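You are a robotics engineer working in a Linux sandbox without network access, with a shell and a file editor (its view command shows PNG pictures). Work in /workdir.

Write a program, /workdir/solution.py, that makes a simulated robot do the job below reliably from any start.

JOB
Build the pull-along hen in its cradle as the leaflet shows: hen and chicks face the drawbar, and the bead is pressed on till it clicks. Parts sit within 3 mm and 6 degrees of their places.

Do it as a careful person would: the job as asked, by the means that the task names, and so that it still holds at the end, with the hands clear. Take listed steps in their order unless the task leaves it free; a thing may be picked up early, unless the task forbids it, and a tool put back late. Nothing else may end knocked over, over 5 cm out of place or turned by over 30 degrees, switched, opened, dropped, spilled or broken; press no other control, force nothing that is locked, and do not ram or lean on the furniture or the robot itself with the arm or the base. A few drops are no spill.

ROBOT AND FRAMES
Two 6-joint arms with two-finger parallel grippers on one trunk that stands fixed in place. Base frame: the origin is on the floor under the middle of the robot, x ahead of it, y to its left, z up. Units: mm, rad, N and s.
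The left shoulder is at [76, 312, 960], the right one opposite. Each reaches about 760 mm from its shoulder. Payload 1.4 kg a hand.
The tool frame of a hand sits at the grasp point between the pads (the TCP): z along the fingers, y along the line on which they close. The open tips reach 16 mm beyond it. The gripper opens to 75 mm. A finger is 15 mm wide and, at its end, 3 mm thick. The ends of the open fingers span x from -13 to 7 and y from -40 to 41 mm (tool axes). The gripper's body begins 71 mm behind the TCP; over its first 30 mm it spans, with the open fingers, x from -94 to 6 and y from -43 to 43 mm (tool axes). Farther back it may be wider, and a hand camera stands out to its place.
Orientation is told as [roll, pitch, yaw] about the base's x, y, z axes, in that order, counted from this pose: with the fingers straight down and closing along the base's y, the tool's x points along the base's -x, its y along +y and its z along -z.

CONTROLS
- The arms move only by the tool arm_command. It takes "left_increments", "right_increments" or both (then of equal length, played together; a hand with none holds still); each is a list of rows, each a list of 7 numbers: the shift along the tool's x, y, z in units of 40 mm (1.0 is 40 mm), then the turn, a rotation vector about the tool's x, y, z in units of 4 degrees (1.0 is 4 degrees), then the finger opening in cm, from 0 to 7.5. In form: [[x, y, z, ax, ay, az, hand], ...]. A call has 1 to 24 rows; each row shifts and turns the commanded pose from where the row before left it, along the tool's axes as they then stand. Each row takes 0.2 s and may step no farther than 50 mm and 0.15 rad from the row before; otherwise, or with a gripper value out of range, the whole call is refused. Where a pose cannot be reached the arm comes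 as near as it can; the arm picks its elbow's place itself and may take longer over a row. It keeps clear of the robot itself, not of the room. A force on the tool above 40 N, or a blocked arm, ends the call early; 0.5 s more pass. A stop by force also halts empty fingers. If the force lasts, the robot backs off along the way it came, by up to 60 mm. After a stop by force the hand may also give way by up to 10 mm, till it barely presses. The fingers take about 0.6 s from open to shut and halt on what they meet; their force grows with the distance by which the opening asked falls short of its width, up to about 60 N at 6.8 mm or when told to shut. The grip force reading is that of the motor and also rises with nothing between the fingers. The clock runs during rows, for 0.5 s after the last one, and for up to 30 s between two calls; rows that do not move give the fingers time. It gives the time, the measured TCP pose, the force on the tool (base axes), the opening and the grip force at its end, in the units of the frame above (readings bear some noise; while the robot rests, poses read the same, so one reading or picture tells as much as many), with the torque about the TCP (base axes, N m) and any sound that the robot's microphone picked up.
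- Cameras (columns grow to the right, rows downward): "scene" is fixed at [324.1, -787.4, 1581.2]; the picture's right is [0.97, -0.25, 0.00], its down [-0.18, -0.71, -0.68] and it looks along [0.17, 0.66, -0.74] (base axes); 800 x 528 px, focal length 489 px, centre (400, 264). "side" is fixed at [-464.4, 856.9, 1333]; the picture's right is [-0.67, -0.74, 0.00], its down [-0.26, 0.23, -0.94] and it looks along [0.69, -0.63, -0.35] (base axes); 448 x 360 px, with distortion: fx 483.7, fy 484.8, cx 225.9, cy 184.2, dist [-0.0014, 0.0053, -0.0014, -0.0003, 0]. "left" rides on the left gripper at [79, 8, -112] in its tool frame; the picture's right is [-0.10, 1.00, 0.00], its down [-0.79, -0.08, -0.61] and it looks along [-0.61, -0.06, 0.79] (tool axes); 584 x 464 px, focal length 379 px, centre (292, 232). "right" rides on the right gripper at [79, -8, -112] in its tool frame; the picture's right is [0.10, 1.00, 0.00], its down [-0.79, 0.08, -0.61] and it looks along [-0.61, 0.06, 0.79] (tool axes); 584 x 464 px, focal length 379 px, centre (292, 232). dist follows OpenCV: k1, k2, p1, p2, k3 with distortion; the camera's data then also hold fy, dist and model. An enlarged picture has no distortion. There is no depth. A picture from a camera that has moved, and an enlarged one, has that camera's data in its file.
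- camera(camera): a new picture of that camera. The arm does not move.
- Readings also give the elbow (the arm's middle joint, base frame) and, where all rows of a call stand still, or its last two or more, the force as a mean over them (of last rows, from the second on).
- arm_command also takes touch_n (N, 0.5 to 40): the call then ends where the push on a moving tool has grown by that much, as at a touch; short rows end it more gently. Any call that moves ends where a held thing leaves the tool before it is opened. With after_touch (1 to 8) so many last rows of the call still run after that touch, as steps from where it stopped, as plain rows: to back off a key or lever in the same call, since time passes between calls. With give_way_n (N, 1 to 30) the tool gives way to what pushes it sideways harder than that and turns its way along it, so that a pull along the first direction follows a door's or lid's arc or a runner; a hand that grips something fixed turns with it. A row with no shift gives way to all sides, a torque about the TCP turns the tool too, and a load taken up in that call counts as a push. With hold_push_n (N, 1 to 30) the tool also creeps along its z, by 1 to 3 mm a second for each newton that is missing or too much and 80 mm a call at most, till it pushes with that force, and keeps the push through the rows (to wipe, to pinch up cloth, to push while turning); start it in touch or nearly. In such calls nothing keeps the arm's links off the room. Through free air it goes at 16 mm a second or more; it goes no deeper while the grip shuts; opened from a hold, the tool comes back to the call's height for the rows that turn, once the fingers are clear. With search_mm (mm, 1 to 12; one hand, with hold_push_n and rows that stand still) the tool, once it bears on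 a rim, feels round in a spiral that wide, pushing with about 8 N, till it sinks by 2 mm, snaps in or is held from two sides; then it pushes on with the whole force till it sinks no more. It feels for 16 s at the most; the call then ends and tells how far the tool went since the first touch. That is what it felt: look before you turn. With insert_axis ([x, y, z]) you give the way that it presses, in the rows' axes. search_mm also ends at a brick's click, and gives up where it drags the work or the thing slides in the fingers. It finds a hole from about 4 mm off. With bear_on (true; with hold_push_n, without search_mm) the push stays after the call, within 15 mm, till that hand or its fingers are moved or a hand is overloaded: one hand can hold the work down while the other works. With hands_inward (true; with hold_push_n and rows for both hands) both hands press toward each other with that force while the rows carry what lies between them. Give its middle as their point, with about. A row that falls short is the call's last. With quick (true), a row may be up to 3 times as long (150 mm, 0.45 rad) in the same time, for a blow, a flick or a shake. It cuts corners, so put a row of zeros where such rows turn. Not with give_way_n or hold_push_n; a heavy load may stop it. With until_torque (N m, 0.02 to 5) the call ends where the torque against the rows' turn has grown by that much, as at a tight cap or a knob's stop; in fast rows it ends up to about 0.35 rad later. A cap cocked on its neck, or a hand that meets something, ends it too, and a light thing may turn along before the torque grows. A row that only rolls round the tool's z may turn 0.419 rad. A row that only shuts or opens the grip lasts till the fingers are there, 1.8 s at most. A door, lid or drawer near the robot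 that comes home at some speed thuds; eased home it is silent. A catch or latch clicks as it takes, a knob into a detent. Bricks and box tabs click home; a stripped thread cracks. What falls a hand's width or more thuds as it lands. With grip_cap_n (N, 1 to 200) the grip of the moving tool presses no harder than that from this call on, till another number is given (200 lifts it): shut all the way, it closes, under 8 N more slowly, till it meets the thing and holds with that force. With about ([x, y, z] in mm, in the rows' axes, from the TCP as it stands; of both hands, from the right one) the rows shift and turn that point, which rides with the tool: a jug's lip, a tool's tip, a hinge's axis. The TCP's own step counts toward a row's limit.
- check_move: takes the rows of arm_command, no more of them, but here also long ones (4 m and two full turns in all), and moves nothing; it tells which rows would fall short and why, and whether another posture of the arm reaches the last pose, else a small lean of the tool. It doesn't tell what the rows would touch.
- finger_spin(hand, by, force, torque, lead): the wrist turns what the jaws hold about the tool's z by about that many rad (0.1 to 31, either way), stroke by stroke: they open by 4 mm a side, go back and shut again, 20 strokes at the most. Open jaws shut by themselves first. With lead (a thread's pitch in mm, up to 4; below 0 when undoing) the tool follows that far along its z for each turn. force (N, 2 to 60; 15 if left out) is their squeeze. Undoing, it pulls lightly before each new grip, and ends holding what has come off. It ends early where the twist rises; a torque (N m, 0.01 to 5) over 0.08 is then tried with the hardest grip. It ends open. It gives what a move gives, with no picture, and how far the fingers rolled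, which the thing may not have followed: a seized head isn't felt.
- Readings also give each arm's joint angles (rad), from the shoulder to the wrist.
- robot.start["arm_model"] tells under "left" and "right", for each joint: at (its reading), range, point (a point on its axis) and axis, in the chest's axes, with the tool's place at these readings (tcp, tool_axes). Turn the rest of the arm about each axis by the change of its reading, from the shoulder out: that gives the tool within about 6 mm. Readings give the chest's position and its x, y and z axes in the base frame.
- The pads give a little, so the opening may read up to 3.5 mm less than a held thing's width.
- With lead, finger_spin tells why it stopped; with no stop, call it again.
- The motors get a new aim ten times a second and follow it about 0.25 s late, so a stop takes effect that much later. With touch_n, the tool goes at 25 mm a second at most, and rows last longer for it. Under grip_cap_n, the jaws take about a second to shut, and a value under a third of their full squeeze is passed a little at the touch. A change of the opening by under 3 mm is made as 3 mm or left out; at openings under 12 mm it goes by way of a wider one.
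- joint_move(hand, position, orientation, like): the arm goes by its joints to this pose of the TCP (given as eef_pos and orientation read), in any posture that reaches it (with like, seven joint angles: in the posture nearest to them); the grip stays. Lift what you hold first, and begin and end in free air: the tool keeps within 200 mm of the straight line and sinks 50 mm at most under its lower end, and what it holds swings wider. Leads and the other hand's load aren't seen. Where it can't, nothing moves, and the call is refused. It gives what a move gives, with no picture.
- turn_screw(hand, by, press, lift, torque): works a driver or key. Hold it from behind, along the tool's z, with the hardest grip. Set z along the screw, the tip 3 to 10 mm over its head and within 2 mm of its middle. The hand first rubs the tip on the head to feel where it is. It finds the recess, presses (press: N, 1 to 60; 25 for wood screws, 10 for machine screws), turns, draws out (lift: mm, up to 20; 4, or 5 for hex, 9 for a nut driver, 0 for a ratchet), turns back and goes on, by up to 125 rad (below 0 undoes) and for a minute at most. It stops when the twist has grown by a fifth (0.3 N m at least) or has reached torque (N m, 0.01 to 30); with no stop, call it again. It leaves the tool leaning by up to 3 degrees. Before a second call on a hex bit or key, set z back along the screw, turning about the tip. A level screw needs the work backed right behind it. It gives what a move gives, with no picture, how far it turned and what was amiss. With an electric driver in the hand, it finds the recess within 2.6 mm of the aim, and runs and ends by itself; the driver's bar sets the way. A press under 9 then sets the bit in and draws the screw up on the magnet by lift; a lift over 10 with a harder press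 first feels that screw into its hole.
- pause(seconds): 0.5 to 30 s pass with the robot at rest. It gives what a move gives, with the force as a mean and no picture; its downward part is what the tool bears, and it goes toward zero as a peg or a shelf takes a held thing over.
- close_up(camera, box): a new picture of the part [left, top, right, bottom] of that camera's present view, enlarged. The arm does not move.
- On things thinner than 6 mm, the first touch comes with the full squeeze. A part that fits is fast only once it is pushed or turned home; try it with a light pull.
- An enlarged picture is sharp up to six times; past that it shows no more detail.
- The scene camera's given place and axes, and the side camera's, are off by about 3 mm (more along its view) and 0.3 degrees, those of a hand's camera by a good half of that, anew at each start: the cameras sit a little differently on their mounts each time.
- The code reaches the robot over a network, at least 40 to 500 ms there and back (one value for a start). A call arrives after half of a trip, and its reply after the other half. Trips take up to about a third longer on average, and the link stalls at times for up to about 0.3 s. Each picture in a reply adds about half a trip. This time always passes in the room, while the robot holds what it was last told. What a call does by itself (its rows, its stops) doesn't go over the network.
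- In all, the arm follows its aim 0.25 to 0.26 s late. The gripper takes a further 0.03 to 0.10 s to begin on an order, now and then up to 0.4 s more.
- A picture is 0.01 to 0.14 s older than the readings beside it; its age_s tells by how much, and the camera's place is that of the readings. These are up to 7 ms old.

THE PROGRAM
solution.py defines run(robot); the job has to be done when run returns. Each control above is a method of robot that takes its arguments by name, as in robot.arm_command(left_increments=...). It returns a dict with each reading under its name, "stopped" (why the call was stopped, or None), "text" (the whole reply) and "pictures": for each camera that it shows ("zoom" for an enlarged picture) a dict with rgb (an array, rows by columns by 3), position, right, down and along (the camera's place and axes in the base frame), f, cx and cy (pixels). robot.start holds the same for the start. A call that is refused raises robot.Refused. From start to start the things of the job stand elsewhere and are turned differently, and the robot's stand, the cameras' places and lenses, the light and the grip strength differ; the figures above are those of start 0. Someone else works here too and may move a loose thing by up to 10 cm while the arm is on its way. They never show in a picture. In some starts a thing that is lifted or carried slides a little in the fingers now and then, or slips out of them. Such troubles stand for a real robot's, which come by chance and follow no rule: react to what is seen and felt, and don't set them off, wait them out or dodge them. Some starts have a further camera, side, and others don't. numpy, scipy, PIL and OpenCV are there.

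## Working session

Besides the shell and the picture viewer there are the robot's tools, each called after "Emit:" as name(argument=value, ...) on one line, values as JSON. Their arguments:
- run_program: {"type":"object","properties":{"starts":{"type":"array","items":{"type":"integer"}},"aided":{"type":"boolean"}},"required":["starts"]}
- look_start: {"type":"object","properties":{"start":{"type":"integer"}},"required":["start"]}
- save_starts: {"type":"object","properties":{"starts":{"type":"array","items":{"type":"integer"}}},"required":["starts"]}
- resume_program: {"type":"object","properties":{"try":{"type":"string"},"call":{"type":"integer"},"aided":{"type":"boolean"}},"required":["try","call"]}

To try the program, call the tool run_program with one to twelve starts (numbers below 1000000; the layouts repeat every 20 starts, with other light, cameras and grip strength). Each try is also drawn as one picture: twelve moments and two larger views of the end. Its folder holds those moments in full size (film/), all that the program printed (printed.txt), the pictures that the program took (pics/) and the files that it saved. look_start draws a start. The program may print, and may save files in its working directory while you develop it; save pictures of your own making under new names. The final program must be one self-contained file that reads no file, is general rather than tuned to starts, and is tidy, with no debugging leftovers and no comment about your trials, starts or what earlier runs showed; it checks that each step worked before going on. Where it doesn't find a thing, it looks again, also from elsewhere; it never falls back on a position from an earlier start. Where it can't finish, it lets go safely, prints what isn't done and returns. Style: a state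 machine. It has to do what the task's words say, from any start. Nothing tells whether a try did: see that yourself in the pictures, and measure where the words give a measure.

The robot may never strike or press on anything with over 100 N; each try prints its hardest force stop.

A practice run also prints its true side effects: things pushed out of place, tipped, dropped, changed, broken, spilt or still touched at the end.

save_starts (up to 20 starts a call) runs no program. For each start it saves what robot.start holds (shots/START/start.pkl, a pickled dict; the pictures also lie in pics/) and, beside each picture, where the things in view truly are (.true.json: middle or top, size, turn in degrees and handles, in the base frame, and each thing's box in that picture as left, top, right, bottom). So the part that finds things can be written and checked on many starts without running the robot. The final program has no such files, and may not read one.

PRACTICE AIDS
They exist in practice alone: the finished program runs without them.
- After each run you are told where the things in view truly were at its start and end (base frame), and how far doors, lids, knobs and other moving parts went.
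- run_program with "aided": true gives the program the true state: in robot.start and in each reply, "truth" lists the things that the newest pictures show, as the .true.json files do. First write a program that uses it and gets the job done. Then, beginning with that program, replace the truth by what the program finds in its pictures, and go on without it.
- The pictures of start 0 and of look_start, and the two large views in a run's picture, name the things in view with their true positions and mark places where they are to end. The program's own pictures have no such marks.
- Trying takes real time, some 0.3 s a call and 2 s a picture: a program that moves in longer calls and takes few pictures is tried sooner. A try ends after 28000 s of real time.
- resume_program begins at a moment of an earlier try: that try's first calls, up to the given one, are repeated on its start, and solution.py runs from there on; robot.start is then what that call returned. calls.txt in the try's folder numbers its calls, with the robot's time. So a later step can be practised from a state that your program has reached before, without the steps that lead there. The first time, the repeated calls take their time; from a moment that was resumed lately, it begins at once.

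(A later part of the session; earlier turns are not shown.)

View /tmp/m191.png

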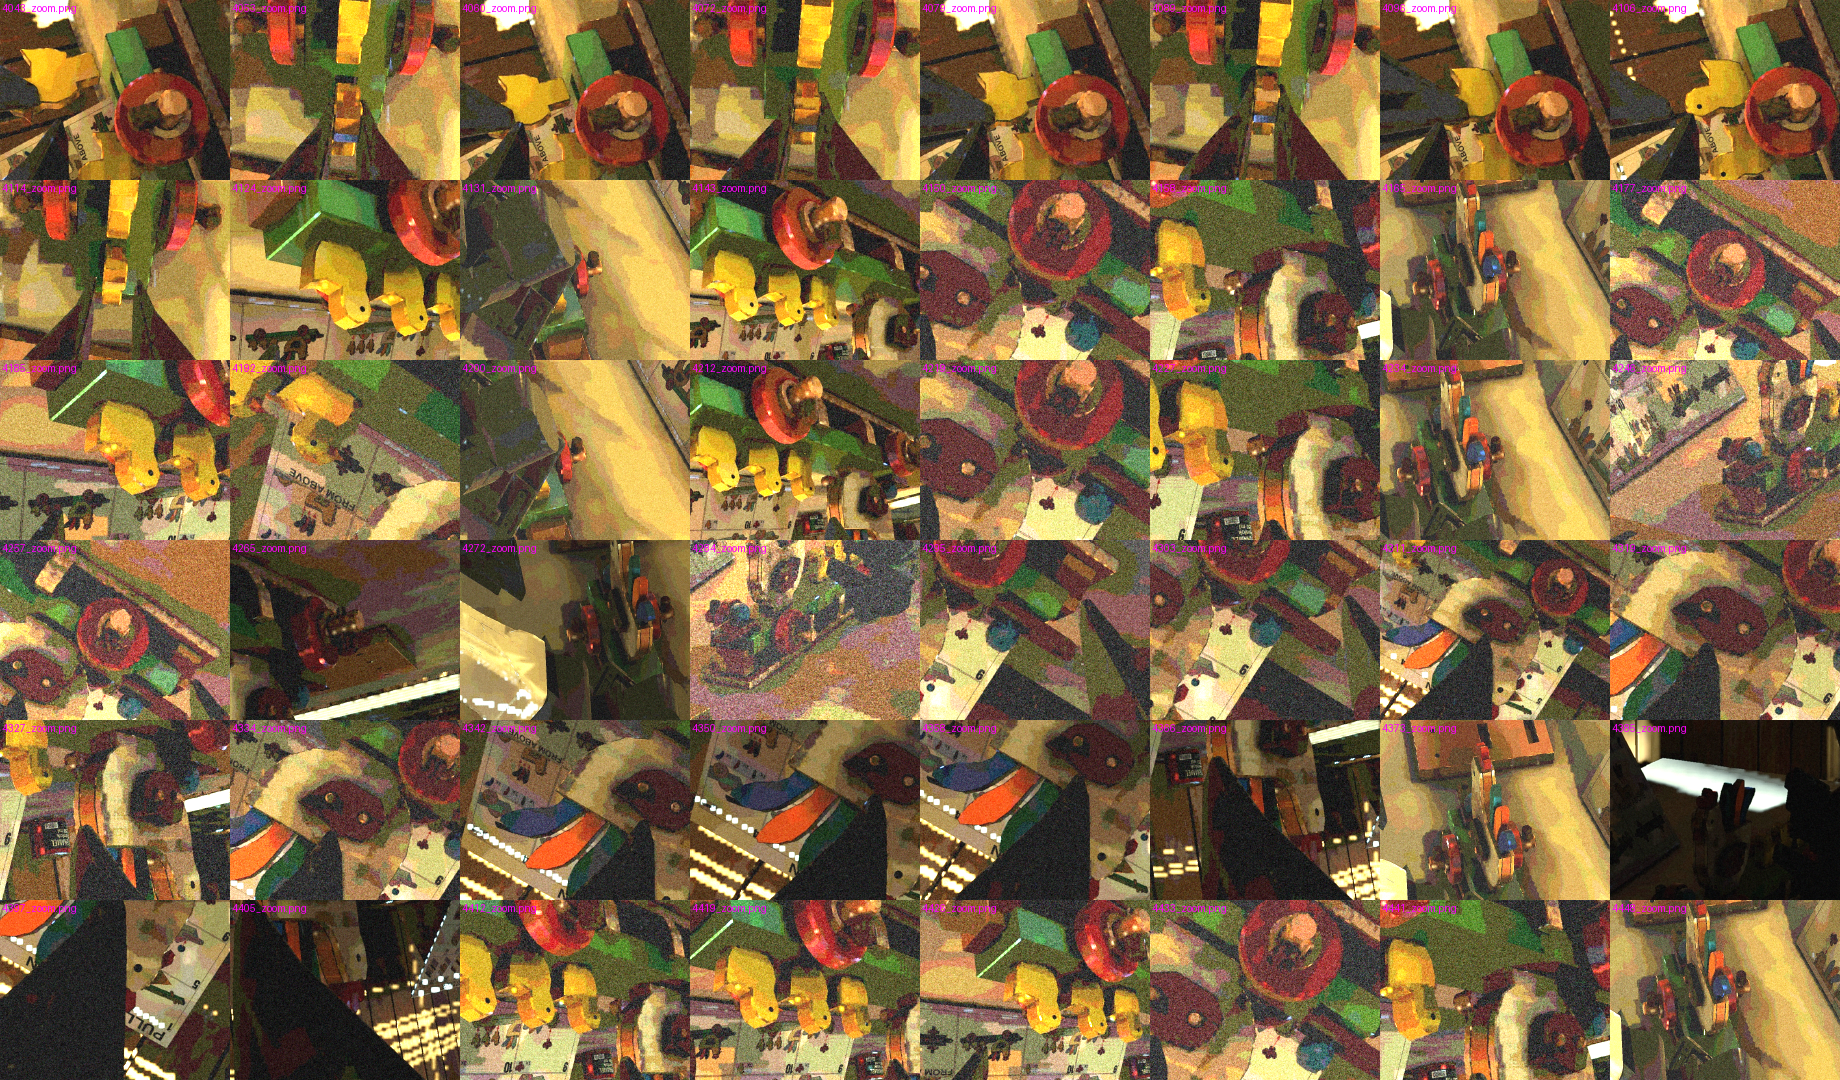

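```bash
cd /workdir && cmp solution.py runs/078_start201/solution.py && echo "identical to the tried file"; grep -n "^import\|^from" solution.py; grep -n -i "open(\|pickle\|truth\|imwrite\|\.save(\|np\.load\|debug\|TODO\|start [0-9]\|trial run" solution.py; grep -n "print(" solution.py
```

```text
identical to the tried file
10:import itertools
11:from collections import Counter
12:from enum import Enum, auto
13:from functools import cached_property, lru_cache
15:import cv2
16:import numpy as np
17:from scipy.linalg import block_diag
18:from scipy.ndimage import gaussian_filter
19:from scipy.sparse.csgraph import dijkstra
20:from scipy.spatial import cKDTree
21:from scipy.spatial.distance import cdist
22:from scipy.spatial.transform import Rotation
3042:                print(f"{state.name}: {trouble}")
3049:        print("Not done: " + ", ".join(left) if left else "The hen is built.")
```

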